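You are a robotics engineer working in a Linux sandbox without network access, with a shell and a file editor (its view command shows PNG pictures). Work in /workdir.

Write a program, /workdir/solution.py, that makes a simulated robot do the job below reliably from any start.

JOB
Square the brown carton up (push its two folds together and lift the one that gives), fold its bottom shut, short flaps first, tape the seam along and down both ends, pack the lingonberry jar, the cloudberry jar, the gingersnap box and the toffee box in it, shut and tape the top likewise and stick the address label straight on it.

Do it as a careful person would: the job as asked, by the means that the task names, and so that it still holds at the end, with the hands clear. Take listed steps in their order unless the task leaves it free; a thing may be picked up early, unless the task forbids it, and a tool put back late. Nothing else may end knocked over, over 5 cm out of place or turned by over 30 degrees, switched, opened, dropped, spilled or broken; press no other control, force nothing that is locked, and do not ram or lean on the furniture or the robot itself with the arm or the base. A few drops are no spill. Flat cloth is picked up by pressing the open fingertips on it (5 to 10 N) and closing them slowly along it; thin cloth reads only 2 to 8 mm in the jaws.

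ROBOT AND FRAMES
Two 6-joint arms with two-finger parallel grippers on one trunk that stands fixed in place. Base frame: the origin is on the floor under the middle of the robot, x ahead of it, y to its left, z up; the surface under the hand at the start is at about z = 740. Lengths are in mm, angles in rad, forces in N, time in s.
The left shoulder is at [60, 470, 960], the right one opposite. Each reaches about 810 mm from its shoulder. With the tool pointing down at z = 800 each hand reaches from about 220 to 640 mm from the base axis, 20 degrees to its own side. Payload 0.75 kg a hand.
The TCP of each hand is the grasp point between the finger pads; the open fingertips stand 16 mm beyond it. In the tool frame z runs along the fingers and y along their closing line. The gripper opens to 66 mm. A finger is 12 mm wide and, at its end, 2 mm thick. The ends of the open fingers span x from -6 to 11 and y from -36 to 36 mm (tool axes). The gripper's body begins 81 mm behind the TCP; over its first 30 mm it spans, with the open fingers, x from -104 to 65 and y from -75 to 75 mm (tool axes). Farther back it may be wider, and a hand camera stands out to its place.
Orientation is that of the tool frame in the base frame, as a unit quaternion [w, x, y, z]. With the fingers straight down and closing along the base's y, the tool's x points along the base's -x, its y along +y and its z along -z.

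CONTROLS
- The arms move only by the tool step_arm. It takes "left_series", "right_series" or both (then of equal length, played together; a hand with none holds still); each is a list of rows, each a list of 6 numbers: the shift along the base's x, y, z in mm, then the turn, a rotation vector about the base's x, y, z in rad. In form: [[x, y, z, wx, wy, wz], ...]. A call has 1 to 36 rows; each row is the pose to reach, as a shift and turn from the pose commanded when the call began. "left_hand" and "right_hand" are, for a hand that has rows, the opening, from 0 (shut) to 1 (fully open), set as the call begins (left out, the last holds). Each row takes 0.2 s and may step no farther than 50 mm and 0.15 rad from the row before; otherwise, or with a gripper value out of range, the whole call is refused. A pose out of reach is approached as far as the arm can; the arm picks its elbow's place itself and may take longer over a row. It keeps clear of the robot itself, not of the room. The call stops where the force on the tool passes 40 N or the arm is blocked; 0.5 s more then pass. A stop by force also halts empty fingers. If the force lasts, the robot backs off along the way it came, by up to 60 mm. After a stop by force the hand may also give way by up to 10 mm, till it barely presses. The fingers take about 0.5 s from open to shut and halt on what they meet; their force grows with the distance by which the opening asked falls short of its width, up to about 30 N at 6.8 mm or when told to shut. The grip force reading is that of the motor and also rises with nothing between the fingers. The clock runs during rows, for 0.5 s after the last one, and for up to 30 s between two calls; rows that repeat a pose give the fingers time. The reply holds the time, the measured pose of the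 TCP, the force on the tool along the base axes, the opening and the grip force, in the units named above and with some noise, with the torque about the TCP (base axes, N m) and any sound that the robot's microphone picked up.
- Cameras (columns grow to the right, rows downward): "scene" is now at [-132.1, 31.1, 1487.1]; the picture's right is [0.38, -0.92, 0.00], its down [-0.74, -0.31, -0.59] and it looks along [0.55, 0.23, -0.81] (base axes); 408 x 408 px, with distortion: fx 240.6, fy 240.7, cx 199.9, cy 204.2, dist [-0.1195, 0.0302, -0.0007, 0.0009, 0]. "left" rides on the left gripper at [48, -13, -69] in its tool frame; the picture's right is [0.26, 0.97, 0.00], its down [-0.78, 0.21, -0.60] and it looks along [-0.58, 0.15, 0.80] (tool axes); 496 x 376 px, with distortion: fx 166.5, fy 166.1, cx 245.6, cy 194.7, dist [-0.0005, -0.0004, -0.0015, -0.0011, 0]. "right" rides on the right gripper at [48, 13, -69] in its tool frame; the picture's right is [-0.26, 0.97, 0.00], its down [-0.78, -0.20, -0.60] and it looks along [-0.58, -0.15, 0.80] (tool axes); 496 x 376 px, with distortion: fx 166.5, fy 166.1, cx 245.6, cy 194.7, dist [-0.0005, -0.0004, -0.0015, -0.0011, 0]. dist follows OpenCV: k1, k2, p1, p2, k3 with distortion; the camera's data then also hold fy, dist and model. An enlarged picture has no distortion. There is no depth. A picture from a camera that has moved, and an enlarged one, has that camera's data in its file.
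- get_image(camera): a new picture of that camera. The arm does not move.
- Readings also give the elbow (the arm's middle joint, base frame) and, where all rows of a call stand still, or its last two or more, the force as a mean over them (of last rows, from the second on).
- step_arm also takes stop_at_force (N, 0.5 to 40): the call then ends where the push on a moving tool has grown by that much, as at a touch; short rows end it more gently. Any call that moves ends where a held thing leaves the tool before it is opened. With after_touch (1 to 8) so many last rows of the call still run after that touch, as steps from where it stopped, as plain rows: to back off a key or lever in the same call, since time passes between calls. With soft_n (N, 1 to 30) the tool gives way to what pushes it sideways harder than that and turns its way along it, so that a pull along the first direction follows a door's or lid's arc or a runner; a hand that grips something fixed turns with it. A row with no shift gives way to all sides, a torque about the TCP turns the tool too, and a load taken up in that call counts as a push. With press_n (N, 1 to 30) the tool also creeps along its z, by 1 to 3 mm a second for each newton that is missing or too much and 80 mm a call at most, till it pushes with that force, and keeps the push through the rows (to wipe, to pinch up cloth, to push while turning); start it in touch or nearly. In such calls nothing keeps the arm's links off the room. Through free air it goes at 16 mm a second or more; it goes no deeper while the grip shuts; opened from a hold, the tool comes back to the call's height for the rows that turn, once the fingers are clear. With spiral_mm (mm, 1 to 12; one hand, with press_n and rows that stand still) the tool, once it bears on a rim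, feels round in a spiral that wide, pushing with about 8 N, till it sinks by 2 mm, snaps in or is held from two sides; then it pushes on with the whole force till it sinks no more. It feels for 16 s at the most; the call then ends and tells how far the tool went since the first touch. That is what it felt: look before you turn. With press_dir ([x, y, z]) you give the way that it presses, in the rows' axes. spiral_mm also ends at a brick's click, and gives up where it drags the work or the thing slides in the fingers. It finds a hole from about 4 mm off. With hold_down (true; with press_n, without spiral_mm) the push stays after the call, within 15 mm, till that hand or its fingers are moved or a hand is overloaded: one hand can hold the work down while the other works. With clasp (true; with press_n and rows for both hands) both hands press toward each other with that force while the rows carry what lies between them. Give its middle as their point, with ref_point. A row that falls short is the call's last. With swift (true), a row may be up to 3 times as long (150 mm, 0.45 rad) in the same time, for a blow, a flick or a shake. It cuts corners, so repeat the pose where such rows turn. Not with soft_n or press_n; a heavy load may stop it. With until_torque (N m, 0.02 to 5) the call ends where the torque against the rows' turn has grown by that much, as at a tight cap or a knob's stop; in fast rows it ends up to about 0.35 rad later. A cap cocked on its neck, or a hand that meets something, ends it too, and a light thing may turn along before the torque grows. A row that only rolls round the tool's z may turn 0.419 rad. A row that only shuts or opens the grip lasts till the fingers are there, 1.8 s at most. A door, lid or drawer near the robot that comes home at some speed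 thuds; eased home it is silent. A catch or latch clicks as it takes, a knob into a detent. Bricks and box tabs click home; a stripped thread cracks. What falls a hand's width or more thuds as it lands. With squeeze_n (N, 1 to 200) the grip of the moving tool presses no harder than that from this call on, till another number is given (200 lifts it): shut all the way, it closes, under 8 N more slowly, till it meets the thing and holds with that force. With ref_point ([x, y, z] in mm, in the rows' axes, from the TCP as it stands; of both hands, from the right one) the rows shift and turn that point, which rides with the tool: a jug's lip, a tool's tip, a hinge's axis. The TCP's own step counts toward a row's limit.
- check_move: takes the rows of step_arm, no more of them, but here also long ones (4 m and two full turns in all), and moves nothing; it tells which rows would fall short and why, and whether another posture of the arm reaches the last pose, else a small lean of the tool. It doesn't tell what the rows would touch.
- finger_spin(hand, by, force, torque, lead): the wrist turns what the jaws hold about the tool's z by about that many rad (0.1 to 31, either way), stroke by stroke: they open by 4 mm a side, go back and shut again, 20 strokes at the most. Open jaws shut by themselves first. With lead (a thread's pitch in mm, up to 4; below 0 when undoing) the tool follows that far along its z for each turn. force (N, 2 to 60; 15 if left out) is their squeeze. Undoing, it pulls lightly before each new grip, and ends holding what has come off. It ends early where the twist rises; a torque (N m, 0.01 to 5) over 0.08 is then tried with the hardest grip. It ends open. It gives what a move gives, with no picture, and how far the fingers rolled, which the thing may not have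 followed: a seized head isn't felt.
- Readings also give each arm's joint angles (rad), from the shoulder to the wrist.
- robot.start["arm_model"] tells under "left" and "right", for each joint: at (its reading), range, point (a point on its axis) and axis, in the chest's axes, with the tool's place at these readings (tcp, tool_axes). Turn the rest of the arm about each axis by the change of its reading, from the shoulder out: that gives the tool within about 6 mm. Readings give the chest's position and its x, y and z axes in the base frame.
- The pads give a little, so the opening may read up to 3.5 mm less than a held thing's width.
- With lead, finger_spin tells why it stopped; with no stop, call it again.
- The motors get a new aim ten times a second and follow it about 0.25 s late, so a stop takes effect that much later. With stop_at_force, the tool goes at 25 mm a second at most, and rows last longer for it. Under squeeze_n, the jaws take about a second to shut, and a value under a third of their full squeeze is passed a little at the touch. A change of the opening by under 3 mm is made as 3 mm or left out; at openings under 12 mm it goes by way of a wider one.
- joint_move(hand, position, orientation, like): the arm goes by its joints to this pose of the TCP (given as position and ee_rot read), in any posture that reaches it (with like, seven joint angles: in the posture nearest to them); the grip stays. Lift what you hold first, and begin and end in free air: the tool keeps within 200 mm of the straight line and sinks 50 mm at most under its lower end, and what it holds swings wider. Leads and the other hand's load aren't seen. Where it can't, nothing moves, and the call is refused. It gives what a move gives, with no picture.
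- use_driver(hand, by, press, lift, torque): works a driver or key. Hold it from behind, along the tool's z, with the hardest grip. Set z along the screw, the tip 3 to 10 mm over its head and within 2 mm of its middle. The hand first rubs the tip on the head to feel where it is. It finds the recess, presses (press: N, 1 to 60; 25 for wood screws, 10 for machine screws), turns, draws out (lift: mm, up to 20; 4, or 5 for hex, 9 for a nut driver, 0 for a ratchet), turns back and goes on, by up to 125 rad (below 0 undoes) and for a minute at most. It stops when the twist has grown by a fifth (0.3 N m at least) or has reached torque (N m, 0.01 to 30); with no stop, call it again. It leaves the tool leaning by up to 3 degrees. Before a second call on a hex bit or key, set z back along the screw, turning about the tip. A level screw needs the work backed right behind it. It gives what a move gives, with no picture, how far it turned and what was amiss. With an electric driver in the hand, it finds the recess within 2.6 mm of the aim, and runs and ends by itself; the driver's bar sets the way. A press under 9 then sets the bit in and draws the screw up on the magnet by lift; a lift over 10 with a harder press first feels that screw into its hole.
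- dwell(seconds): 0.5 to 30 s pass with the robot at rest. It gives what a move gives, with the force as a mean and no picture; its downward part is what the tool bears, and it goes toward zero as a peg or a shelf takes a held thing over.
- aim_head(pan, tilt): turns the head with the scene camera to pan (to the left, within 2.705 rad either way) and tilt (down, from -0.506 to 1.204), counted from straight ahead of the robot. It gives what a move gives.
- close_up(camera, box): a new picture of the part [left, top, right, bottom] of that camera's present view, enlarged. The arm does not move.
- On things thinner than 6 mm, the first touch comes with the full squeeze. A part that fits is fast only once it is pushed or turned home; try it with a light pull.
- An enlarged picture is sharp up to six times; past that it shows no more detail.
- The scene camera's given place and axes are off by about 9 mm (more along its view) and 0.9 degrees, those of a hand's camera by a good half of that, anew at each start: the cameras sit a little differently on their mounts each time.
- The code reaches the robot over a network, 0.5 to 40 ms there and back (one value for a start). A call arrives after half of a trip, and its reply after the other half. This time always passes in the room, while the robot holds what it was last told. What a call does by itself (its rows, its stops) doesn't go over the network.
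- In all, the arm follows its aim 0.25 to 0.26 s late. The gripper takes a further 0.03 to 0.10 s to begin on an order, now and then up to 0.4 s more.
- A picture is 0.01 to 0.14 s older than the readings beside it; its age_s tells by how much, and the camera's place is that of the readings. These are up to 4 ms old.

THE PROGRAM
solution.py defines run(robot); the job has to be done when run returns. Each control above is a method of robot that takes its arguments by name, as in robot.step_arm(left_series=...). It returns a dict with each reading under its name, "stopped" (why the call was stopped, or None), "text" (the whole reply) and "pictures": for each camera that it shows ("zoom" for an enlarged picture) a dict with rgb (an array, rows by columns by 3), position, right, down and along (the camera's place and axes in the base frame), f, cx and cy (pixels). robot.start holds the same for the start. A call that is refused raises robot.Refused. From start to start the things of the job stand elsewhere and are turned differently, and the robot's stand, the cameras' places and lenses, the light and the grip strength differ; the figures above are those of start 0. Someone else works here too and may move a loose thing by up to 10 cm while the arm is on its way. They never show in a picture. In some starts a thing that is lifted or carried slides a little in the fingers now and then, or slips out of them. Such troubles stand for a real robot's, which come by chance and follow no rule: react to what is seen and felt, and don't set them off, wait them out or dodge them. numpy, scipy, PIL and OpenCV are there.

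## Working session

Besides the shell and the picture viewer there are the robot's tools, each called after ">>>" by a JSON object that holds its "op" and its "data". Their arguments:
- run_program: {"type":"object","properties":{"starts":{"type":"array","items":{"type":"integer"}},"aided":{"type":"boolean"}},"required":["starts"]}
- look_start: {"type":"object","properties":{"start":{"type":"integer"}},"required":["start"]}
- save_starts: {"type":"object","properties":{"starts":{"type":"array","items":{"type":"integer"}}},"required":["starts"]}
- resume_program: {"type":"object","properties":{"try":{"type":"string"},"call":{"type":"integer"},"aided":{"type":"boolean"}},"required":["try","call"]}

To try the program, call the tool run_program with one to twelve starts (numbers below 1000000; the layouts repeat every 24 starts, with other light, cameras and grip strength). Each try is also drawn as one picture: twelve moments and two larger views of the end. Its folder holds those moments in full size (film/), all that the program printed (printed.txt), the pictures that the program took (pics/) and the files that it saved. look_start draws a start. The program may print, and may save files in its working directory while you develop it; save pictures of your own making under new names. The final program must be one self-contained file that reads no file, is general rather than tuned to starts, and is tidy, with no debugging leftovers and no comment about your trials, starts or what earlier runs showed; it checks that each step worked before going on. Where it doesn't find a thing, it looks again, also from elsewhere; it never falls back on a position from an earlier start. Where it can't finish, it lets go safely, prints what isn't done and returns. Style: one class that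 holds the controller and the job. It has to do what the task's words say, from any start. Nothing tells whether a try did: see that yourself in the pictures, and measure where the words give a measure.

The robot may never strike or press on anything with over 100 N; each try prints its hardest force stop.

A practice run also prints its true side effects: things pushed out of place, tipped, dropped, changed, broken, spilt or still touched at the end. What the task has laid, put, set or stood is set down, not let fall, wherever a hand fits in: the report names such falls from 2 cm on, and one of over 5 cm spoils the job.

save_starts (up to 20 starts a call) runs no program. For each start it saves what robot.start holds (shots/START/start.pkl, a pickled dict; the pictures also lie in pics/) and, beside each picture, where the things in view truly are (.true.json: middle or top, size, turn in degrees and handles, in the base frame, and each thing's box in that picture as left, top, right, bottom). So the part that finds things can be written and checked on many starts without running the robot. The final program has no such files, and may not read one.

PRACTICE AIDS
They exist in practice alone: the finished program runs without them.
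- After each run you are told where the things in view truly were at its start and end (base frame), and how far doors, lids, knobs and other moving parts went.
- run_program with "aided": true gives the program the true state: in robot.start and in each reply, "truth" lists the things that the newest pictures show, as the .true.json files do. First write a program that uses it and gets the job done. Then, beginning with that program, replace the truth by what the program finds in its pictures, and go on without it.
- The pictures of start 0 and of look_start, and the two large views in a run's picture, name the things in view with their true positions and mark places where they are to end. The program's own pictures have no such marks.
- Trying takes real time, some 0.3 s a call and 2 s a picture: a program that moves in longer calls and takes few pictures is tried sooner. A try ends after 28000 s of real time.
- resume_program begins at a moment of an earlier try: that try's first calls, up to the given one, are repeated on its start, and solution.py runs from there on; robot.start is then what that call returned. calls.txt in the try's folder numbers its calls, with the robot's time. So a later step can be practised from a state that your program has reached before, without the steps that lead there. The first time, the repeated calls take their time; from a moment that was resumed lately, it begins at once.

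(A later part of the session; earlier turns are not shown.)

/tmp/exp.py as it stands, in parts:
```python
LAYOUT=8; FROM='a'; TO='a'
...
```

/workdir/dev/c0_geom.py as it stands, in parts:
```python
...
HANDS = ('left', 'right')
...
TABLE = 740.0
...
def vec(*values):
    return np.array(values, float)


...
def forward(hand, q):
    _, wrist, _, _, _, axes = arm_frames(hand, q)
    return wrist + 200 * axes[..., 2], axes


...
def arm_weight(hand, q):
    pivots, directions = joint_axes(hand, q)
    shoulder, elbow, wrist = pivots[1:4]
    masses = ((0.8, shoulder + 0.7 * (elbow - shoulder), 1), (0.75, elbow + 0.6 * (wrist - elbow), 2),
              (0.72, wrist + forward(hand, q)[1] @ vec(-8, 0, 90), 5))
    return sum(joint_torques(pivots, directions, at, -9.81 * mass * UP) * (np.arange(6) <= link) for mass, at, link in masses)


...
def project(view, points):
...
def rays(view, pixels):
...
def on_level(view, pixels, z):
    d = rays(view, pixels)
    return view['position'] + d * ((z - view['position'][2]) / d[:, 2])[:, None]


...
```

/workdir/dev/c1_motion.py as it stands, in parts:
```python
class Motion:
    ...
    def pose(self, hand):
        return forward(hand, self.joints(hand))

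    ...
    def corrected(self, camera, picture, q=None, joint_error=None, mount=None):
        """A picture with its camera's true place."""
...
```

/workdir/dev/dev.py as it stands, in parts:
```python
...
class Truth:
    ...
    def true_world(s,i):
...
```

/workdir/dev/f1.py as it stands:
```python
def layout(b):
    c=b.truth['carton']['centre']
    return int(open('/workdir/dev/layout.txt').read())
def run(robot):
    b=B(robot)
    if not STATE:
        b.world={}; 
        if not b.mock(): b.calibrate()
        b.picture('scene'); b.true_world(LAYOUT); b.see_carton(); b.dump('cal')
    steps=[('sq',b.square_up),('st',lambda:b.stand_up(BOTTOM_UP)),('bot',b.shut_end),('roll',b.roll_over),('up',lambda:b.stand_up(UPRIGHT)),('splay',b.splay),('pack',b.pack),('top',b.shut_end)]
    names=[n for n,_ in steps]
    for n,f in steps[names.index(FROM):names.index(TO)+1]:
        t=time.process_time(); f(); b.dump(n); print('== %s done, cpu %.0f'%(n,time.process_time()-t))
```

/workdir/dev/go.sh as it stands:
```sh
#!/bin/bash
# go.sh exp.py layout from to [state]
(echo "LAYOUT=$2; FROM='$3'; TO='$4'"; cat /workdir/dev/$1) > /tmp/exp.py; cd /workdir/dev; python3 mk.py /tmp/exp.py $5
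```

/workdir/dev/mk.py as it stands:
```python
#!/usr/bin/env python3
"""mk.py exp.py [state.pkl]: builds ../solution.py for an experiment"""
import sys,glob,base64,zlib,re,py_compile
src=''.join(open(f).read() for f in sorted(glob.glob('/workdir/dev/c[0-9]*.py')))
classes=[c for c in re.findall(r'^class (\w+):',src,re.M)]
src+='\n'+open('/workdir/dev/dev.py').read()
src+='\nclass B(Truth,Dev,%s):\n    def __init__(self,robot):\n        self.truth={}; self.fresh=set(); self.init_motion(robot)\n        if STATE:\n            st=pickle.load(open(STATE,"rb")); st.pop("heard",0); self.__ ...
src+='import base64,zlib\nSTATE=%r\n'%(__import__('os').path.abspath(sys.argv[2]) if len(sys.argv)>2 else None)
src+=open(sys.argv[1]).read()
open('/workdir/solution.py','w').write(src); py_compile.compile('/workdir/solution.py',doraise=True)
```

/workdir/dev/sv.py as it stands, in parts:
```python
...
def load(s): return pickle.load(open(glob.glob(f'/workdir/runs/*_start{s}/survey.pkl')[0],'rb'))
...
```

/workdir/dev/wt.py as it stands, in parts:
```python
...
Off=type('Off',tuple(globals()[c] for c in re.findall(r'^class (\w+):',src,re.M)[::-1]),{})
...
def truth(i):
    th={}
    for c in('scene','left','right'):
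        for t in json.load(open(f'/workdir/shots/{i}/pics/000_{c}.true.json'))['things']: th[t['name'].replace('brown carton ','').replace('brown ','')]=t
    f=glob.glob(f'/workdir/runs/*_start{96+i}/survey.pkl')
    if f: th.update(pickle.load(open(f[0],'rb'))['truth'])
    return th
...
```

```bash
cd /workdir/dev; sed -i '$d' dev.py; python3 - <<'E' >> dev.py
from wt import *
print('LAYC=',{i:truth(i)['address label']['centre'][:2] for i in range(24)})
E
cat >> dev.py <<'E'
def layout_of(b): return min(LAYC,key=lambda i:np.hypot(*(vec(*LAYC[i])-b.truth['address label']['centre'][:2])))
def quiet(f):
    def run(robot):
        import contextlib,traceback,sys
        if type(robot).__name__=='Mock': return f(robot)
        out=sys.stdout
        with open('log.txt','w',buffering=1) as o, contextlib.redirect_stdout(o):
            try: f(robot); print('END')
            except Exception as e:
                tb=traceback.extract_tb(e.__traceback__); print('EXC',repr(e),[(t.name,t.lineno) for t in tb][-5:])
        print(''.join(open('log.txt').readlines()[-1:]))
    return run
E
sed -i "s|^src+=open(sys.argv\[1\]).read()|src+=open(sys.argv[1]).read()+'\\\\nrun=quiet(run)\\\\n'|" mk.py; tail -3 mk.py
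python3 - <<'E'
s=open('/workdir/dev/f4.py').read()
i=s.index("    lay={"); j=s.index("\n",i)
s=s[:i]+"    i=layout_of(b)"+s[j:]
open('/workdir/dev/f4.py','w').write(s)
s=open('/workdir/dev/f1.py').read().replace('b.true_world(LAYOUT)','b.true_world(layout_of(b))'); s=s[s.index('def run'):]
open('/workdir/dev/f1.py','w').write(s)
E
cat > lg.sh <<'E'
#!/bin/bash
# lg.sh [start] [pattern to drop]: log of the newest run
d=$(ls -d /workdir/runs/*_start${1:-*} | tail -1); echo $d; grep -v "^left \(30\|None\)\|^right \(30\|None\)" $d/log.txt | cut -c1-${W:-190}
E
chmod +x lg.sh; ./go.sh f4.py 8 a a; OMP_NUM_THREADS=1 python3 mock.py 8
```

```text
src+='import base64,zlib\nSTATE=%r\n'%(__import__('os').path.abspath(sys.argv[2]) if len(sys.argv)>2 else None)
src+=open(sys.argv[1]).read()+'\nrun=quiet(run)\n'
open('/workdir/solution.py','w').write(src); py_compile.compile('/workdir/solution.py',doraise=True)
 mock ok, 158 s
```

>>> {"op": "run_program", "data": {"starts": [8,121,124], "aided": true}}

```text
start 8: the program ran to its end; ended at 207 s after 129 calls; force stops 5, the hardest at 52 N; side effects: none; picture: runs/058_start8/film.png
truly, at the start (base frame, mm): brown carton middle [442.0, -133.0, 742.0], turned -89.0 degrees; lingonberry jar middle [321.0, 153.0, 781.0], turned 87.0 degrees; brown carton inside top [398.0, -134.0, 813.0], turned -89.0 degrees; cloudberry jar middle [327.0, 263.0, 781.0], turned 87.0 degrees; gingersnap box middle [408.0, 148.0, 768.0], turned 87.0 degrees; toffee box middle [414.0, 258.0, 765.0], turned 87.0 degrees; address label middle [518.0, 76.0, 815.0], turned -84.0 degrees; preserve board middle [366.0, 206.0, 744.0], turned 87.0 degrees; label feeder middle [544.0, 79.0, 777.0], turned -84.0 degrees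; brown carton left bottom flap middle [360.0, -105.0, 748.0], turned to 0.0 degrees (shut 90.0, open 0.0); brown carton front bottom flap middle [356.0, -135.0, 742.0], turned to 0.0 degrees (shut 90.0, open 0.0); brown carton back bottom flap middle [359.0, -275.0, 751.0], turned to 0.0 degrees (shut 90.0, open 0.0); brown carton left wall middle [442.0, -103.0, 748.0], turned to 2.0 degrees (shut 90.0, open 0.0); brown carton back wall middle [445.0, -273.0, 751.0], turned to 178.0 degrees (shut 90.0, open 0.0); brown carton left top flap middle [524.0, -102.0, 748.0], turned to 0.0 degrees (shut 90.0, open 0.0); brown carton front top flap middle [529.0, -132.0, 742.0], turned to 0.0 degrees (shut 90.0, open 0.0)
truly, at the end (base frame, mm): lingonberry jar middle [321.0, 153.0, 781.0], turned 87.0 degrees; brown carton inside top [398.0, -134.0, 813.0], turned -89.0 degrees; cloudberry jar middle [327.0, 263.0, 781.0], turned 87.0 degrees; gingersnap box middle [408.0, 148.0, 768.0], turned 87.0 degrees; toffee box middle [384.0, 254.0, 765.0], turned 89.0 degrees; address label middle [518.0, 76.0, 815.0], turned -84.0 degrees; blue tape gun middle [427.0, -540.0, 769.0], turned -9.0 degrees; brown carton right bottom flap middle [363.0, -305.0, 744.0], turned to -0.0 degrees (shut 90.0, open 0.0); brown carton back bottom flap middle [359.0, -275.0, 751.0], turned to 0.0 degrees (shut 90.0, open 0.0); brown carton back wall middle [445.0, -273.0, 751.0], turned to 178.0 degrees (shut 90.0, open 0.0)
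truly, parts that move: brown carton left bottom flap turns from 90 (shut) to 0 (open) degrees: 0 at the start, 0 to 0 on the way, 0 at the end; brown carton front bottom flap turns from 90 (shut) to 0 (open) degrees: 0 at the start, 0 to 0 on the way, 0 at the end; brown carton back bottom flap turns from 90 (shut) to 0 (open) degrees: 0 at the start, 0 to 0 on the way, 0 at the end; brown carton left wall turns from 90 (shut) to 0 (open) degrees: 2 at the start, 2 to 2 on the way, 2 at the end; brown carton back wall turns from 90 (shut) to 0 (open) degrees: 178 at the start, 178 to 178 on the way, 178 at the end; brown carton left top flap turns from 90 (shut) to 0 (open) degrees: 0 at the start, 0 to 0 on the way, 0 at the end; brown carton front top flap turns from 90 (shut) to 0 (open) degrees: 0 at the start, 0 to 0 on the way, 0 at the end; brown carton right bottom flap turns from 90 (shut) to 0 (open) degrees: -0 at the start, -0 to -0 on the way, -0 at the end
END

start 121: the program ran to its end; ended at 213 s after 130 calls; force stops 5, the hardest at 62 N; side effects: none; picture: runs/058_start121/film.png
truly, at the start (base frame, mm): brown carton middle [383.0, -115.0, 742.0], turned -77.0 degrees; lingonberry jar middle [315.0, 186.0, 781.0], turned 110.0 degrees; brown carton inside top [340.0, -125.0, 813.0], turned -77.0 degrees; cloudberry jar middle [277.0, 290.0, 781.0], turned 110.0 degrees; gingersnap box middle [397.0, 216.0, 768.0], turned 110.0 degrees; toffee box middle [359.0, 320.0, 765.0], turned 110.0 degrees; address label middle [506.0, 215.0, 815.0], turned -88.0 degrees; preserve board middle [336.0, 253.0, 744.0], turned 110.0 degrees; label feeder middle [532.0, 216.0, 777.0], turned -88.0 degrees; brown carton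 left bottom flap middle [296.0, -104.0, 748.0], turned to 0.0 degrees (shut 90.0, open 0.0); brown carton front bottom flap middle [299.0, -134.0, 742.0], turned to 0.0 degrees (shut 90.0, open 0.0); brown carton left wall middle [377.0, -86.0, 748.0], turned to 2.0 degrees (shut 90.0, open 0.0); brown carton left top flap middle [457.0, -67.0, 748.0], turned to 0.0 degrees (shut 90.0, open 0.0); brown carton back bottom flap middle [331.0, -271.0, 751.0], turned to 0.0 degrees (shut 90.0, open 0.0); brown carton front top flap middle [467.0, -95.0, 742.0], turned to 0.0 degrees (shut 90.0, open 0.0); brown carton back wall middle [415.0, -251.0, 751.0], turned to 178.0 degrees (shut 90.0, open 0.0)
truly, at the end (base frame, mm): lingonberry jar middle [315.0, 186.0, 781.0], turned 110.0 degrees; brown carton inside top [340.0, -125.0, 813.0], turned -77.0 degrees; cloudberry jar middle [277.0, 290.0, 781.0], turned 110.0 degrees; gingersnap box middle [397.0, 216.0, 768.0], turned 110.0 degrees; toffee box middle [359.0, 320.0, 765.0], turned 110.0 degrees; address label middle [506.0, 215.0, 815.0], turned -88.0 degrees; blue tape gun middle [395.0, -445.0, 769.0], turned 16.0 degrees; brown carton back bottom flap middle [331.0, -271.0, 751.0], turned to 0.0 degrees (shut 90.0, open 0.0); brown carton right wall middle [422.0, -281.0, 744.0], turned to 2.0 degrees (shut 90.0, open 0.0); brown carton back wall middle [415.0, -251.0, 751.0], turned to 178.0 degrees (shut 90.0, open 0.0); preserve board middle [336.0, 253.0, 744.0], turned 110.0 degrees
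truly, parts that move: brown carton left bottom flap turns from 90 (shut) to 0 (open) degrees: 0 at the start, 0 to 0 on the way, 0 at the end; brown carton front bottom flap turns from 90 (shut) to 0 (open) degrees: 0 at the start, 0 to 0 on the way, 0 at the end; brown carton left wall turns from 90 (shut) to 0 (open) degrees: 2 at the start, 2 to 2 on the way, 2 at the end; brown carton left top flap turns from 90 (shut) to 0 (open) degrees: 0 at the start, 0 to 0 on the way, 0 at the end; brown carton back bottom flap turns from 90 (shut) to 0 (open) degrees: 0 at the start, 0 to 0 on the way, 0 at the end; brown carton front top flap turns from 90 (shut) to 0 (open) degrees: 0 at the start, 0 to 0 on the way, 0 at the end; brown carton back wall turns from 90 (shut) to 0 (open) degrees: 178 at the start, 178 to 178 on the way, 178 at the end; brown carton back top flap turns from 90 (shut) to 0 (open) degrees: 0 at the start, 0 to 0 on the way, 0 at the end
END

start 124: the program ran to its end; ended at 206 s after 131 calls; force stops 6, the hardest at 54 N; side effects: none; picture: runs/058_start124/film.png
truly, at the start (base frame, mm): brown carton middle [468.0, 2.0, 742.0], turned -96.0 degrees; lingonberry jar middle [381.0, 371.0, 781.0], turned -86.0 degrees; brown carton inside top [423.0, 6.0, 813.0], turned -96.0 degrees; cloudberry jar middle [389.0, 261.0, 781.0], turned -86.0 degrees; gingersnap box middle [294.0, 364.0, 768.0], turned -86.0 degrees; toffee box middle [303.0, 255.0, 765.0], turned -86.0 degrees; address label middle [507.0, 249.0, 815.0], turned -78.0 degrees; brown carton left bottom flap middle [389.0, 41.0, 748.0], turned to 0.0 degrees (shut 90.0, open 0.0); brown carton front bottom flap middle [382.0, 11.0,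 742.0], turned to 0.0 degrees (shut 90.0, open 0.0); brown carton back bottom flap middle [366.0, -128.0, 751.0], turned to 0.0 degrees (shut 90.0, open 0.0); brown carton left wall middle [471.0, 31.0, 748.0], turned to 2.0 degrees (shut 90.0, open 0.0); brown carton back wall middle [452.0, -138.0, 751.0], turned to 178.0 degrees (shut 90.0, open 0.0); brown carton left top flap middle [553.0, 22.0, 748.0], turned to 0.0 degrees (shut 90.0, open 0.0); brown carton front top flap middle [553.0, -8.0, 742.0], turned to 0.0 degrees (shut 90.0, open 0.0); brown carton back top flap middle [538.0, -147.0, 751.0], turned to 0.0 degrees (shut 90.0, open 0.0); preserve board middle [343.0, 313.0, 744.0], turned -86.0 degrees
truly, at the end (base frame, mm): brown carton middle [468.0, 2.0, 742.0], turned -96.0 degrees; lingonberry jar middle [381.0, 371.0, 781.0], turned -86.0 degrees; brown carton inside top [423.0, 6.0, 813.0], turned -96.0 degrees; cloudberry jar middle [389.0, 261.0, 781.0], turned -86.0 degrees; gingersnap box middle [294.0, 364.0, 768.0], turned -86.0 degrees; toffee box middle [303.0, 255.0, 765.0], turned -86.0 degrees; address label middle [507.0, 249.0, 815.0], turned -78.0 degrees; blue tape gun middle [404.0, -357.0, 769.0], turned 1.0 degrees; preserve board middle [343.0, 313.0, 744.0], turned -86.0 degrees
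truly, parts that move: brown carton left bottom flap turns from 90 (shut) to 0 (open) degrees: 0 at the start, 0 to 0 on the way, 0 at the end; brown carton front bottom flap turns from 90 (shut) to 0 (open) degrees: 0 at the start, 0 to 0 on the way, 0 at the end; brown carton back bottom flap turns from 90 (shut) to 0 (open) degrees: 0 at the start, 0 to 0 on the way, 0 at the end; brown carton left wall turns from 90 (shut) to 0 (open) degrees: 2 at the start, 2 to 2 on the way, 2 at the end; brown carton back wall turns from 90 (shut) to 0 (open) degrees: 178 at the start, 178 to 178 on the way, 178 at the end; brown carton left top flap turns from 90 (shut) to 0 (open) degrees: 0 at the start, 0 to 0 on the way, 0 at the end; brown carton front top flap turns from 90 (shut) to 0 (open) degrees: 0 at the start, 0 to 0 on the way, 0 at the end; brown carton back top flap turns from 90 (shut) to 0 (open) degrees: 0 at the start, 0 to 0 on the way, 0 at the end
END
```

```bash
cd /workdir/dev; for s in 8 121 124; do ./lg.sh $s; done
```

```text
/workdir/runs/058_start8
left 29
right 27
miss 0.3151874766552396
39 46s carton [ 442. -133.] -89 tilt 0 lean 2.0 [0. 0. 0. 0.]
l [337.9 511.9] -17 76 [np.float64(-14.3), np.float64(-19.9)]
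STOP 56 stopped in row 3 (left hand): the force on the tool passed its limit at 40 N (the readings are from after the stop); the commanded pose is now the measured one
l [545.5 340.9] 54 47 [np.float64(-1.4)]
l [551.6 273.3] -56 61 [np.float64(-1.0), np.float64(-1.3)]
l [453.9 343.4] 43 74 [np.float64(-0.6), np.float64(-0.9)]
l [500.9 209.9] 32 77 [np.float64(-0.5), np.float64(-0.4)]
l [302.2 460. ] -35 71 [np.float64(-1.6), np.float64(-7.3)]
l [525.2 447.6] 29 46 [np.float64(-1.1), np.float64(-6.3)]
STOP 92 stopped in row 7 (right hand): the force on the tool passed its limit at 52 N (the readings are from after the stop); the commanded pose is now the measured one
r [ 295.6 -455.5] -58 76 []
STOP 98 stopped in row 2 (right hand): the force on the tool passed its limit at 48 N (the readings are from after the stop); the commanded pose is now the measured one
r [ 290.4 -265.1] 31 77 [np.float64(-5.8)]
r [ 455.7 -403.3] 40 75 [np.float64(-8.0), np.float64(-8.5)]
r [333.5  56. ] 57 63 [np.float64(-8.5), np.float64(-11.6)]
STOP 116 stopped in row 3 (right hand): the force on the tool passed its limit at 46 N (the readings are from after the stop); the commanded pose is now the measured one
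r [ 300.  -376.6] -40 56 [np.float64(-6.9)]
r [387.2  33.1] 56 72 [np.float64(-10.6), np.float64(-12.1)]
STOP 127 stopped in row 8 (right hand): the force on the tool passed its limit at 44 N (the readings are from after the stop); the commanded pose is now the measured one
r [ 293.3 -294. ] 69 61 []
END
/workdir/runs/058_start121
miss 0.5028981501238974
39 47s carton [ 383. -115.] -77 tilt 0 lean 2.0 [0. 0. 0. 0.]
STOP 49 stopped in row 8 (left hand): the force on the tool passed its limit at 43 N (the readings are from after the stop); the commanded pose is now the measured one
l [398.9 488.3] -47 83 []
STOP 55 stopped in row 3 (left hand): the force on the tool passed its limit at 41 N (the readings are from after the stop); the commanded pose is now the measured one
l [435.8 377.1] 2 81 [np.float64(0.3)]
STOP 61 stopped in row 3 (left hand): the force on the tool passed its limit at 40 N (the readings are from after the stop); the commanded pose is now the measured one
l [441.6 425.7] 6 53 [np.float64(-1.4)]
l [512.2 431.2] 48 62 [np.float64(-0.6), np.float64(-0.2)]
l [495.7 496.7] -45 63 [np.float64(-1.0), np.float64(-1.1)]
STOP 79 stopped in row 3 (left hand): the force on the tool passed its limit at 43 N (the readings are from after the stop); the commanded pose is now the measured one
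l [452.2 468.2] 45 80 [np.float64(-0.3)]
l [447.9  37.2] -11 51 [np.float64(-1.2), np.float64(-1.2)]
r [558.7 -35.7] 7 45 [np.float64(-11.2), np.float64(-11.2)]
r [403.5  24.6] 120 59 [np.float64(-12.0), np.float64(-11.8)]
STOP 104 stopped in row 8 (right hand): the force on the tool passed its limit at 62 N (the readings are from after the stop); the commanded pose is now the measured one
r [ 327.4 -422.1] -42 74 []
r [383.8  61.1] 77 69 [np.float64(-7.6), np.float64(-11.8)]
r [350.7  82.6] 82 44 [np.float64(-7.3), np.float64(-8.3)]
r [312.6  55.7] 61 69 [np.float64(-8.2), np.float64(-9.9)]
r [406.  19.] 23 60 [np.float64(-9.0), np.float64(-9.1)]
END
/workdir/runs/058_start124
miss 0.742211353063027
39 49s carton [468.   2.] -96 tilt 0 lean 2.0 [0. 0. 0. 0.]
STOP 50 stopped in row 3 (left hand): the force on the tool passed its limit at 40 N (the readings are from after the stop); the commanded pose is now the measured one
l [549.7 474.6] -45 68 [np.float64(-4.3)]
l [519.2 467.3] -38 45 [np.float64(-2.5), np.float64(-5.2)]
l [250.9  24.1] -127 58 [np.float64(-3.4), np.float64(-4.5)]
l [290.4  62.3] -90 60 [np.float64(-2.1), np.float64(-3.8)]
STOP 74 stopped in row 3 (left hand): the force on the tool passed its limit at 54 N (the readings are from after the stop); the commanded pose is now the measured one
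l [309.7 496.4] -31 65 [np.float64(-3.0)]
STOP 80 stopped in row 3 (left hand): the force on the tool passed its limit at 41 N (the readings are from after the stop); the commanded pose is now the measured one
l [504.4 512. ] 34 78 [np.float64(-4.4)]
l [335.6 117.4] -83 63 [np.float64(-4.1), np.float64(-4.2)]
STOP 93 stopped in row 3 (right hand): the force on the tool passed its limit at 42 N (the readings are from after the stop); the commanded pose is now the measured one
r [ 472.2 -488.6] -58 79 [np.float64(-10.0)]
STOP 99 stopped in row 3 (right hand): the force on the tool passed its limit at 48 N (the readings are from after the stop); the commanded pose is now the measured one
r [ 276.7 -452.8] 60 83 [np.float64(-5.6)]
r [ 470.8 -472.1] 40 79 [np.float64(-9.4), np.float64(-9.8)]
STOP 111 stopped in row 3 (right hand): the force on the tool passed its limit at 54 N (the readings are from after the stop); the commanded pose is now the measured one
r [ 324.3 -262. ] 71 65 [np.float64(-7.4)]
r [ 459.6 -464.9] 34 68 [np.float64(-7.9), np.float64(-9.6)]
r [ 457.8 -451.2] -64 85 [np.float64(-8.1), np.float64(-9.9)]
r [ 308.7 -286. ] -11 81 [np.float64(-7.7), np.float64(-7.3)]
END
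```

```bash
cd /workdir/dev; cat > st.py <<'E'
from wt import *
import glob
D={s:pickle.load(open(f'/workdir/runs/058_start{s}/study.pkl','rb')) for s in (8,121,124)}
if __name__=='__main__':
  ims=[]
  for s,d in D.items():
    print(s,'scene',d['me']['scene'][:3],d['me']['scene'][3:]*1000)
    for h in HANDS:
        print('  ',h,d['je'][h]*1000,d['me'][h][:3],d['me'][h][3:]*1000)
        pic,z,q=d['tips'][h]; st=d['start']
        P,R=forward(h,np.delete(np.array(st[h+'_joint angles']),2)); print('      start read',np.array(st[h+'_position'])-P, 'cam in tool',R.T@(st['pictures'][h]['position']-P))
        b=Off(); b.mount_error=d['me']; b.joint_error=d['je']; v=b.corrected(h,z,q); pose=forward(h,q+d['je'][h])
        im=cv2.resize(z['rgb'],None,fx=1.3,fy=1.3,interpolation=cv2.INTER_CUBIC)
        pts=np.array([(x,y,16) for x in(-6,11) for y in(-33,33)]+[(x,y,0) for x in(-10,14) for y in(-33,33)])
        for u in project(v,pose[0]+pts@pose[1].T): cv2.circle(im,tuple(int(x) for x in (u+.5)*1.3),2,(0,255,0),-1)
        ims.append(im)
  print(ims[0].shape)
  cv2.imwrite('/workdir/pics/m.png',np.vstack([np.hstack(ims[k::2]) for k in(0,1)])[...,::-1])
E
python3 st.py
```

```text
8 scene [  4.1  -8.8 -21.3] [ 2.2 -2.5 -3.5]
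   left [-20.4  -9.6  15.3  -1.9   3.2   3. ] [2.5 4.9 0.5] [-8.5  0.5 -0.4]
      start read [-0.1  0.1  0.6] cam in tool [ 46.3 -12.4 -69.7]
   right [ 39.2  38.8 -39.8 -52.3 -36.4 -34.1] [-5.6  0.4 -6.6] [ 0.9 -1.8 -0.7]
      start read [ 0.1 -0.8  0.5] cam in tool [ 47.9  11.8 -68.5]
121 scene [ -6.5  -0.9 -19.5] [ 2.3 27.4  4.4]
   left [11.2 -4.9  6.5 -5.8 -3.  -0. ] [-0.9 -0.8  5.5] [ 1.1 -6.5  0.2]
      start read [-0.1  0.2  0.7] cam in tool [ 49.7 -13.1 -69.4]
   right [ -0.3  41.6 -36.8 -71.3  78.2  21.3] [-2.2  0.4 -0.4] [-1.1 -5.2  0.4]
      start read [ 0.1 -0.4  0.1] cam in tool [ 48.1  12.5 -68.5]
124 scene [ -1.  -16.2  -8.4] [-2.6  2.9  8.3]
   left [-5.3 10.2 -7.4 -9.1 -2.2 10.9] [  6.3  -0.5 -15.8] [-0.2  9.9 -0.3]
      start read [-0.3  0.2  0.1] cam in tool [ 48.1 -12.2 -67.6]
   right [ -8.4  37.5 -32.5  -8.7   7.8  -4.5] [ -1.3  -2.5 -11.1] [-0.2 -4.9 -0. ]
      start read [-0.6 -0.2  0.8] cam in tool [ 48.5  12.6 -69.3]
(488, 645, 3)
```

View /workdir/pics/m.png

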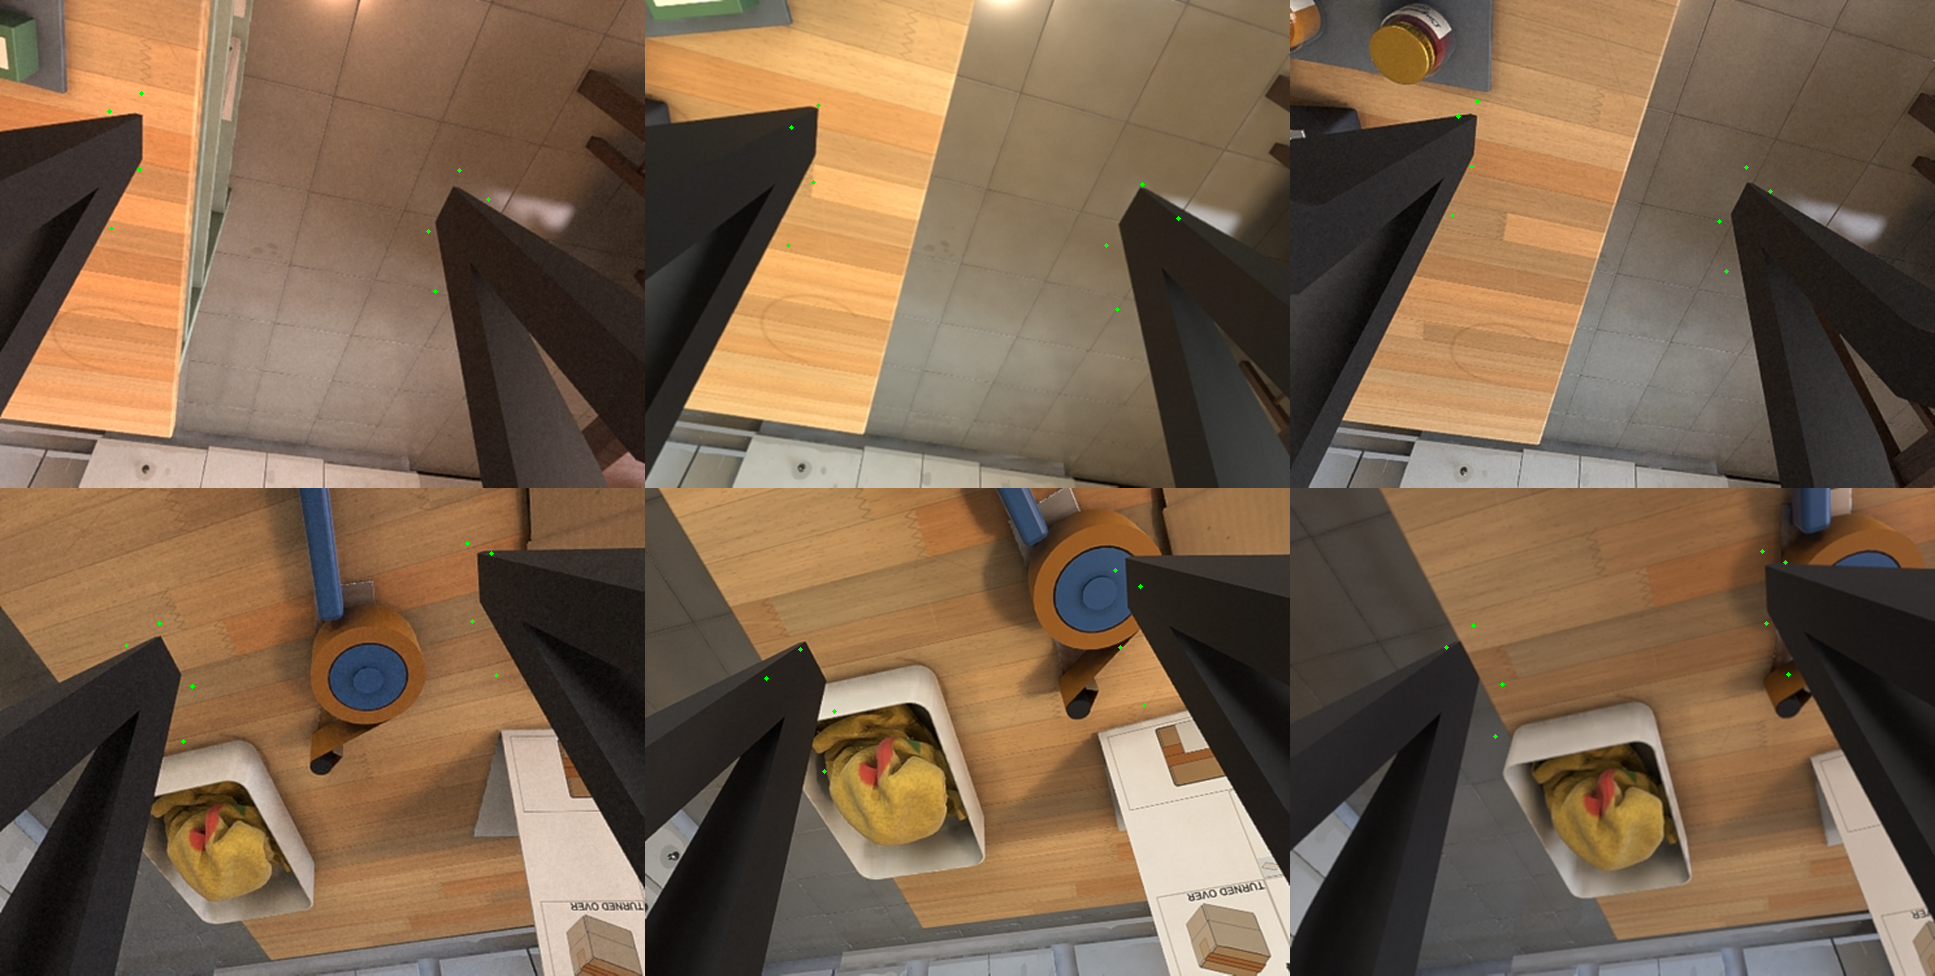

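```bash
cd /workdir/dev; cat > st2.py <<'E'
from st import *
ims=[]
for s,d in D.items():
    for h in HANDS:
        G=np.array([t[1]['rgb'].astype(float).mean(2) for t in d['ties'] if t[0]==h]); m=np.sort(G,0)[-2]
        ims.append(cv2.resize(np.clip(m*1.3,0,255).astype(np.uint8)[120:260,130:360],None,fx=2.6,fy=2.6,interpolation=cv2.INTER_NEAREST))
cv2.imwrite('/workdir/pics/m.png',np.vstack([np.hstack(ims[k::2]) for k in(0,1)]))
# corners of the tips in the close-ups, in tool axes at z=16, with the cameras as given
for s,d in D.items():
    for h in HANDS:
        pic,z,q=d['tips'][h]; P,R=forward(h,q)
        C={(8,'left'):[(141,114),(142,162),(455,187),(436,226)],(121,'left'):[(173,107),(171,152),(498,187),(474,224)],(124,'left'):[(186,115),(184,154),(458,183),(441,215)],
           (8,'right'):[(161,148),(181,186),(478,65),(479,114)],(121,'right'):[(160,154),(181,194),(481,68),(482,112)],(124,'right'):[(170,153),(189,190),(476,76),(477,118)]}[s,h]
        r=rays(z,np.array(C)/1.3-.1)@R; o=R.T@(z['position']-P); X=o+r*((16-o[2])/r[:,2])[:,None]; print(s,h,X[:,:2].ravel())
E
python3 st2.py
```

```text
8 left [  3.8 -38.8  -7.2 -38.3   4.2  28.5  -6.8  28.7]
8 right [ 16.3 -31.    6.9 -31.   16.6  33.    7.   32.7]
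121 left [  9.6 -33.3  -0.5 -33.1   9.3  37.6  -1.4  37. ]
121 right [ 15.1 -31.3   4.9 -31.4  16.   34.7   7.2  34.4]
124 left [  7.7 -29.4  -0.9 -29.1   7.1  28.4  -1.6  28.2]
124 right [ 14.2 -29.7   4.8 -29.8  14.2  33.4   5.7  33.1]
```

View /workdir/pics/m.png

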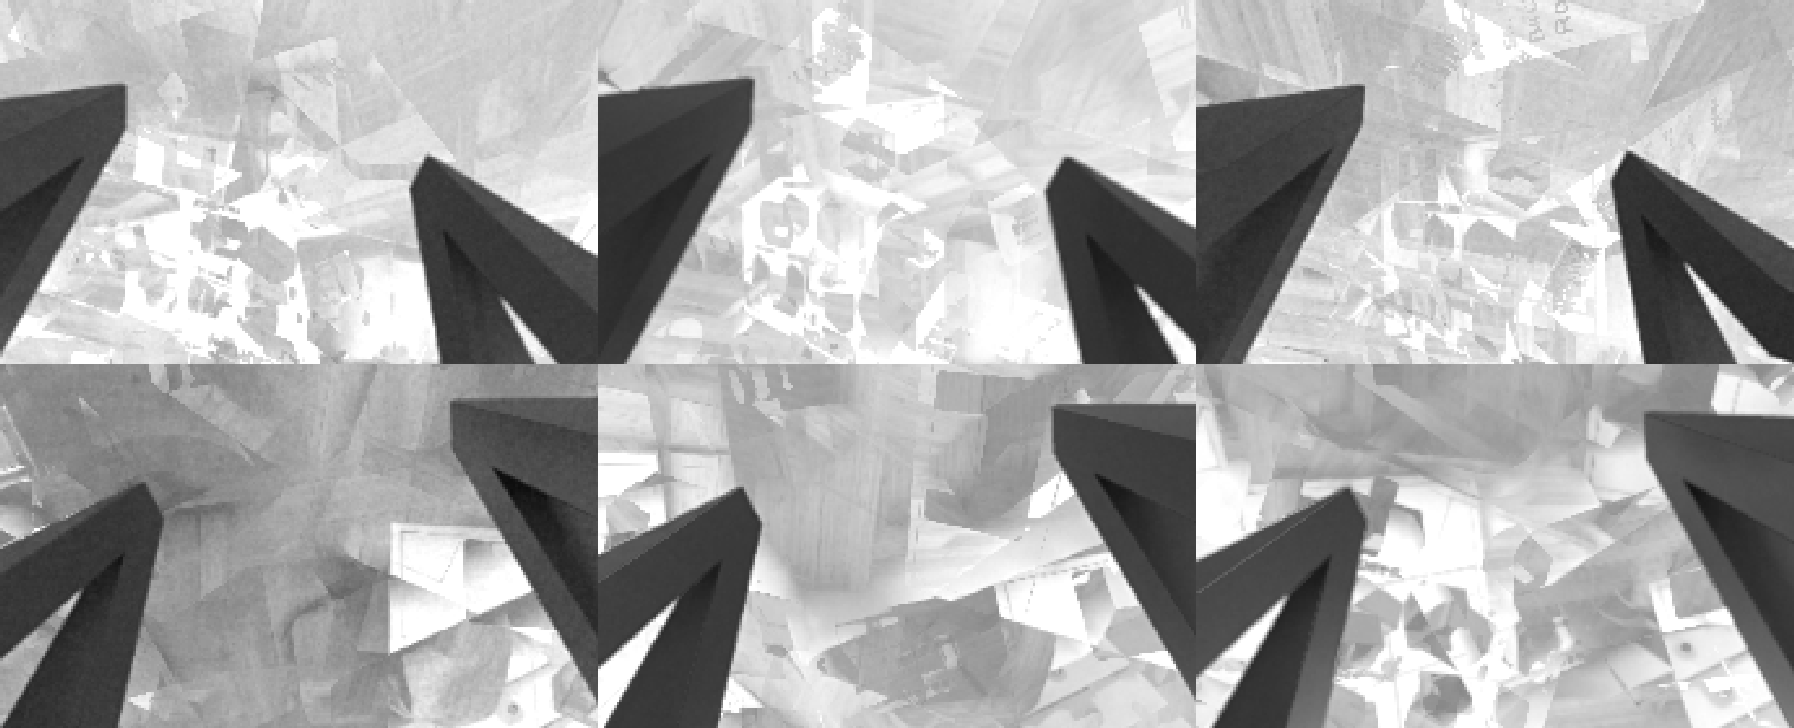

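```bash
cd /workdir/dev; cat > st3.py <<'E'
from st import *
np.set_printoptions(precision=1,suppress=True,linewidth=190)
C={(8,'left'):[(141,114),(142,162),(455,187),(436,226)],(121,'left'):[(173,107),(171,152),(498,187),(474,224)],(124,'left'):[(186,115),(184,154),(458,183),(441,215)],
   (8,'right'):[(161,148),(181,186),(478,65),(479,114)],(121,'right'):[(160,154),(181,194),(481,68),(482,112)],(124,'right'):[(170,153),(189,190),(476,76),(477,118)]}
TP=np.array([(5,-33,16),(-5,-33,16),(5,33,16),(-5,33,16)],float)
def fit(s,tips=1,touch=0,comp=0,tool_=0,show=1):
    d=D[s]; b=Off(); b.mount_error=dict(d['me']); b.joint_error=dict(d['je']); ov=d['overview']
    N=21
    spread=np.r_[6,6,14,[.011]*3,*[np.r_[.03,.03,.03,[.05]*3,6,6,8,[.03]*3,[comp*.01+1e-7]*6,[tool_*5+1e-4]*3]]*2]
    def parts(x):
        sc=b.corrected('scene',ov,mount=x[:6]); T={h:[] for h in HANDS}; F={}; Z={h:[] for h in HANDS}
        for k,h in enumerate(HANDS):
            o=x[6+N*k:6+N*k+N]; je=lambda q:o[:6]+o[12:18]*arm_weight(h,q)
            for hh,pic,q,px,sp in d['ties']:
                if hh==h: T[h].append((project(b.corrected(h,pic,q,je(q),o[6:12]),on_level(sc,sp,TABLE))-px).ravel())
            _,z,q=d['tips'][h]; P,R=forward(h,q+je(q)); F[h]=(project(b.corrected(h,z,q,je(q),o[6:12]),P+(TP+o[18:])@R.T)-(np.array(C[s,h])/1.3-.1)).ravel()/2.15
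            for hh,pic,q0,s0,qs in d['data']:
                if hh==h and qs and qs[0][2]>-13: q=qs[0][0]; P,R=forward(h,q+je(q)); Z[h].append((P+R@(vec(5,0,16)+o[18:]))[2]-TABLE+1)
        return T,F,Z
    def misses(x):
        T,F,Z=parts(x); return np.concatenate([x/spread]+[np.concatenate(T[h])/3 for h in HANDS]+[F[h]*tips for h in HANDS]+[np.array(Z[h])*touch for h in HANDS])
    x=least_squares(misses,np.zeros(len(spread)),loss='soft_l1',f_scale=.5,x_scale=spread).x; T,F,Z=parts(x)
    print(s,'tips',tips,'touch',touch,'comp',comp,'tool',tool_,'scene',x[:3],x[3:6]*1000)
    for k,h in enumerate(HANDS):
        o=x[6+N*k:6+N*k+N]; print('   ',h[0],'miss %.2f tip %.1f'%(np.median(np.abs(np.concatenate(T[h]))),np.abs(F[h]).max()),'z',np.array(Z[h]),'| q',(o[:6]*1000).round(),'m',o[6:9],(o[9:12]*1000).round(),*(['c',o[12:18]*1000] if comp else []),*(['t',o[18:]] if tool_ else []))
    return x
if __name__=='__main__':
    for s in D:
        for a in eval(sys.argv[1]): fit(s,*a)
E
OMP_NUM_THREADS=1 python3 st3.py "[(0,0),(1,0),(1,0,1),(1,0,0,1),(1,1,1,1)]"
```

```text
8 tips 0 touch 0 comp 0 tool 0 scene [  3.   -9.3 -21.3] [ 2.  -2.3 -5.1]
    l miss 0.31 tip 2.8 z [4.1 3.3 2.4 2.3 1.5 4.4] | q [-22. -11.  17.  -2.   3.  -0.] m [2.4 4.7 0.8] [-9.  0. -4.]
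    r miss 0.37 tip 7.3 z [ -4.8  -7.   -7.   -3.5 -10.1] | q [ 40.  48. -50. -53. -32. -25.] m [-5.   0.1 -7.8] [  1.  -3. -10.]
8 tips 1 touch 0 comp 0 tool 0 scene [  4.6  -6.7 -24.1] [ 3.5 -0.6 -1.4]
    l miss 0.35 tip 1.3 z [4.8 4.1 3.  3.  1.9 5. ] | q [-17. -13.  17.  -2.   3.   8.] m [0.8 4.3 0.6] [-11.   5.   3.]
    r miss 0.38 tip 1.7 z [-0.6 -1.9  0.4  0.  -2.6] | q [ 38.  21. -21. -55. -42. -35.] m [-10.2  -0.2  -5.4] [ 0. 10.  5.]
8 tips 1 touch 0 comp 1 tool 0 scene [  5.2  -6.4 -23.5] [ 3.1 -1.2 -0.9]
    l miss 0.33 tip 1.2 z [4.4 3.9 2.6 2.9 1.5 4.4] | q [-16. -14.  25.  -1.   3.   8.] m [0.7 4.3 0.7] [-11.   6.   3.] c [-0.   0.  -2.   1.9  0.7 -0.2]
    r miss 0.39 tip 1.1 z [ 2.8  0.1 -2.9  2.6 -7.2] | q [ 39.   5. -45. -53. -41. -35.] m [-10.7  -0.2  -4.4] [ 2. 10.  4.] c [-0.   2.4  8.2 21.9  2.9  0.5]
8 tips 1 touch 0 comp 0 tool 1 scene [  3.1  -9.1 -21.4] [ 2.1 -2.3 -4.8]
    l miss 0.31 tip 0.7 z [3.4 3.2 2.7 2.7 1.7 3.7] | q [-22. -11.  17.  -2.   3.   4.] m [2.4 4.9 0.8] [-9.  1.  1.] t [ 1.9  0.6 -0.8]
    r miss 0.35 tip 0.4 z [-1.1 -3.4 -4.5 -2.3 -6.4] | q [ 40.  44. -47. -53. -34. -37.] m [-5.4  0.4 -7.3] [ 0. -2.  2.] t [ 4.9  0.9 -4.4]
8 tips 1 touch 1 comp 1 tool 1 scene [  1.8  -9.9 -21.9] [ 1.3 -0.9 -4.6]
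    l miss 0.28 tip 1.0 z [ 0.3  0.1  0.2 -0.1 -0.   0.4] | q [-22. -13.  30.  -2.   2.   3.] m [3.3 4.8 0.8] [-9. -1.  2.] c [-0.   0.8 -4.5 -4.7  0.1 -0.4] t [ 2.6  0.5 -0.5]
    r miss 0.37 tip 0.6 z [ 0.3 -1.1  0.7 -0.6 -0.7] | q [ 39.  57. -52. -52. -31. -37.] m [-6.7 -0.1 -8.8] [-0.  1.  2.] c [-0.  -1.9  0.6  7.  -4.8  0.1] t [ 4.   0.5 -6.2]
121 tips 0 touch 0 comp 0 tool 0 scene [ -6.8  -1.1 -19.1] [ 2.1 27.3  3.9]
    l miss 0.41 tip 10.2 z [2.4 3.3 3.4 2.9 1.9 3.8] | q [11. -6.  8. -6. -4.  1.] m [-0.7 -0.7  5.7] [ 1. -7.  1.]
    r miss 0.65 tip 15.3 z [-6.9 -8.7 -5.2 -2.7 -5.8 -5.7] | q [  1.  44. -39. -71.  79.  16.] m [-1.9  0.2 -0.3] [-2. -7.  5.]
121 tips 1 touch 0 comp 0 tool 0 scene [ -2.6  -0.2 -16.3] [ 2.3 21.6  2.6]
    l miss 0.53 tip 3.5 z [1.7 2.6 2.5 2.2 1.2 2.7] | q [10. -6. 11. -5. -4. 10.] m [-5.4 -0.3  3. ] [2. 6. 5.]
    r miss 0.88 tip 5.8 z [-8.1 -9.4 -5.7 -3.8 -6.4 -6.6] | q [  7.  45. -37. -68.  73.  28.] m [-9.4 -2.1 -2.6] [-7. 18. -4.]
121 tips 1 touch 0 comp 1 tool 0 scene [ -6.1   1.2 -16.7] [ 3.8 22.9  0.5]
    l miss 0.50 tip 3.8 z [ 1.2  3.6  1.4  1.4  0.6 -0.4] | q [  6. -14.   8.  -4.  -1.   4.] m [-5.4 -0.3  2.7] [4. 7. 2.] c [ 0.   1.6  1.1  7.6 -7.4  0.6]
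    r miss 0.86 tip 5.4 z [-4.5 -6.3 -2.7 -0.6 -3.4 -3.3] | q [ 11.  46. -52. -70.  69.  30.] m [-9.8 -2.1 -2.1] [-8. 18. -3.] c [ 0.  -0.8  5.2 -8.3  3.6  1.9]
121 tips 1 touch 0 comp 0 tool 1 scene [ -6.6  -1.1 -18.8] [ 2.1 27.   3.8]
    l miss 0.41 tip 0.5 z [ 1.5 -0.2  0.6  0.2  0.9  0.1] | q [11. -6.  8. -6. -4. -6.] m [-0.9 -1.   5.7] [ 1. -7. -6.] t [ 5.8  0.2 -0. ]
    r miss 0.65 tip 1.5 z [-12.4 -12.6  -8.   -8.4  -8.5  -9.7] | q [  1.  44. -39. -71.  79.   6.] m [-2.1  0.3 -0.3] [-3. -7. 15.] t [ 8.   1.6 -0.2]
121 tips 1 touch 1 comp 1 tool 1 scene [ -8.8  -0.2 -20.4] [ 2.6 28.9  4.3]
    l miss 0.43 tip 0.6 z [ 1.1 -0.2  0.1 -0.3  0.4 -0.7] | q [10. -8. 14. -6. -2. -7.] m [-1.3 -1.1  5.1] [ 2. -5. -5.] c [ 0.   0.5 -1.9  1.9 -4.4 -0.2] t [ 5.4  0.  -0.2]
    r miss 0.64 tip 1.6 z [-0.2 -1.6  3.2  0.1  0.3 -0.5] | q [  2.  56. -18. -72.  77.   9.] m [-2.4  0.8 -0.4] [-2. -5. 16.] c [ 0.  -3.5 -5.5 -5.9  9.8  0.1] t [ 7.8  1.9 -0.3]
124 tips 0 touch 0 comp 0 tool 0 scene [ -1.1 -16.5  -8.5] [-2.6  2.9  8.4]
    l miss 0.53 tip 4.2 z [-1.6  2.2  0.2  1.4  0.3 -2.6 -0.8] | q [ -6.  13. -10. -10.  -2.   8.] m [  6.   -0.7 -16.2] [-0. 11. -4.]
    r miss 1.04 tip 8.8 z [-8.3 -4.  -7.5 -4.1 -4.9 -6.7 -6. ] | q [ -9.  39. -34.  -9.   8.  -4.] m [ -1.   -2.7 -11.2] [-1. -6. -1.]
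124 tips 1 touch 0 comp 0 tool 0 scene [ -0.3 -16.8  -8.4] [-3.4  2.2  8.4]
    l miss 0.60 tip 3.1 z [-1.3  2.4  0.5  1.7  0.4 -2.3 -0.5] | q [-5. 10. -7. -9. -3. -1.] m [  3.9  -1.6 -16.4] [ -1.  16. -14.]
    r miss 1.14 tip 8.0 z [-8.1 -3.9 -7.3 -4.  -4.7 -6.6 -5.8] | q [ -8.  37. -31.  -8.   7. -22.] m [ -4.1  -2.  -11.8] [-1.  3. 19.]
124 tips 1 touch 0 comp 1 tool 0 scene [ -2.  -13.4  -8.5] [0.5 0.7 2.5]
    l miss 0.52 tip 1.1 z [ 0.4  2.7  1.8  3.7  2.6 -0.2  1.8] | q [ -9. -27.  22.  -9. -11.   9.] m [  2.3  -1.3 -14. ] [ 0. 20. -7.] c [-0.   3.1 -2.4 -0.8 28.9 -0.1]
    r miss 0.88 tip 4.5 z [0.9 5.6 1.7 7.4 6.1 2.  4.6] | q [   3.   21. -122.  -18.   -8.   -8.] m [-5.3 -0.8 -8.1] [ 5. -3. 14.] c [ 0.   0.8 32.3  0.6  7.7  1.4]
124 tips 1 touch 0 comp 0 tool 1 scene [ -1.1 -16.5  -8.4] [-2.7  2.9  8.3]
    l miss 0.53 tip 0.4 z [ 0.2  2.2  1.2  2.6  1.8 -0.1  0.6] | q [-6. 12. -9. -9. -2.  2.] m [  5.8  -1.  -16.1] [-0. 11. -9.] t [ 3.4  0.8 -3.2]
    r miss 1.05 tip 1.1 z [-2.3  2.2 -1.7 -0.2 -0.7 -0.2  0.1] | q [ -9.  38. -34.  -9.   8.  -7.] m [ -1.1  -2.4 -11.1] [-0. -6.  3.] t [ 6.1 -1.3 -7. ]
124 tips 1 touch 1 comp 1 tool 1 scene [ -3.8 -14.6  -6.4] [-1.9  2.8  3.8]
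    l miss 0.39 tip 0.6 z [-0.6 -0.1  0.3  2.  -0.1 -0.8  0.1] | q [ -6. -30.  28.  -9. -14.   5.] m [  5.8   0.4 -10.8] [ 3. 10. -8.] c [-0.   2.7 -2.9 -1.6 35.6 -0.7] t [3.5 1.6 1.6]
    r miss 1.08 tip 1.0 z [-1.1  0.9 -0.4  0.1  0.9  0.6  0.1] | q [  1.  27. -46. -13.  -5.  -3.] m [-1.3 -2.  -6.4] [ 4. -9.  5.] c [ 0.  -1.   8.3 -4.6 19.1  0.6] t [ 5.5 -1.4 -2. ]
```

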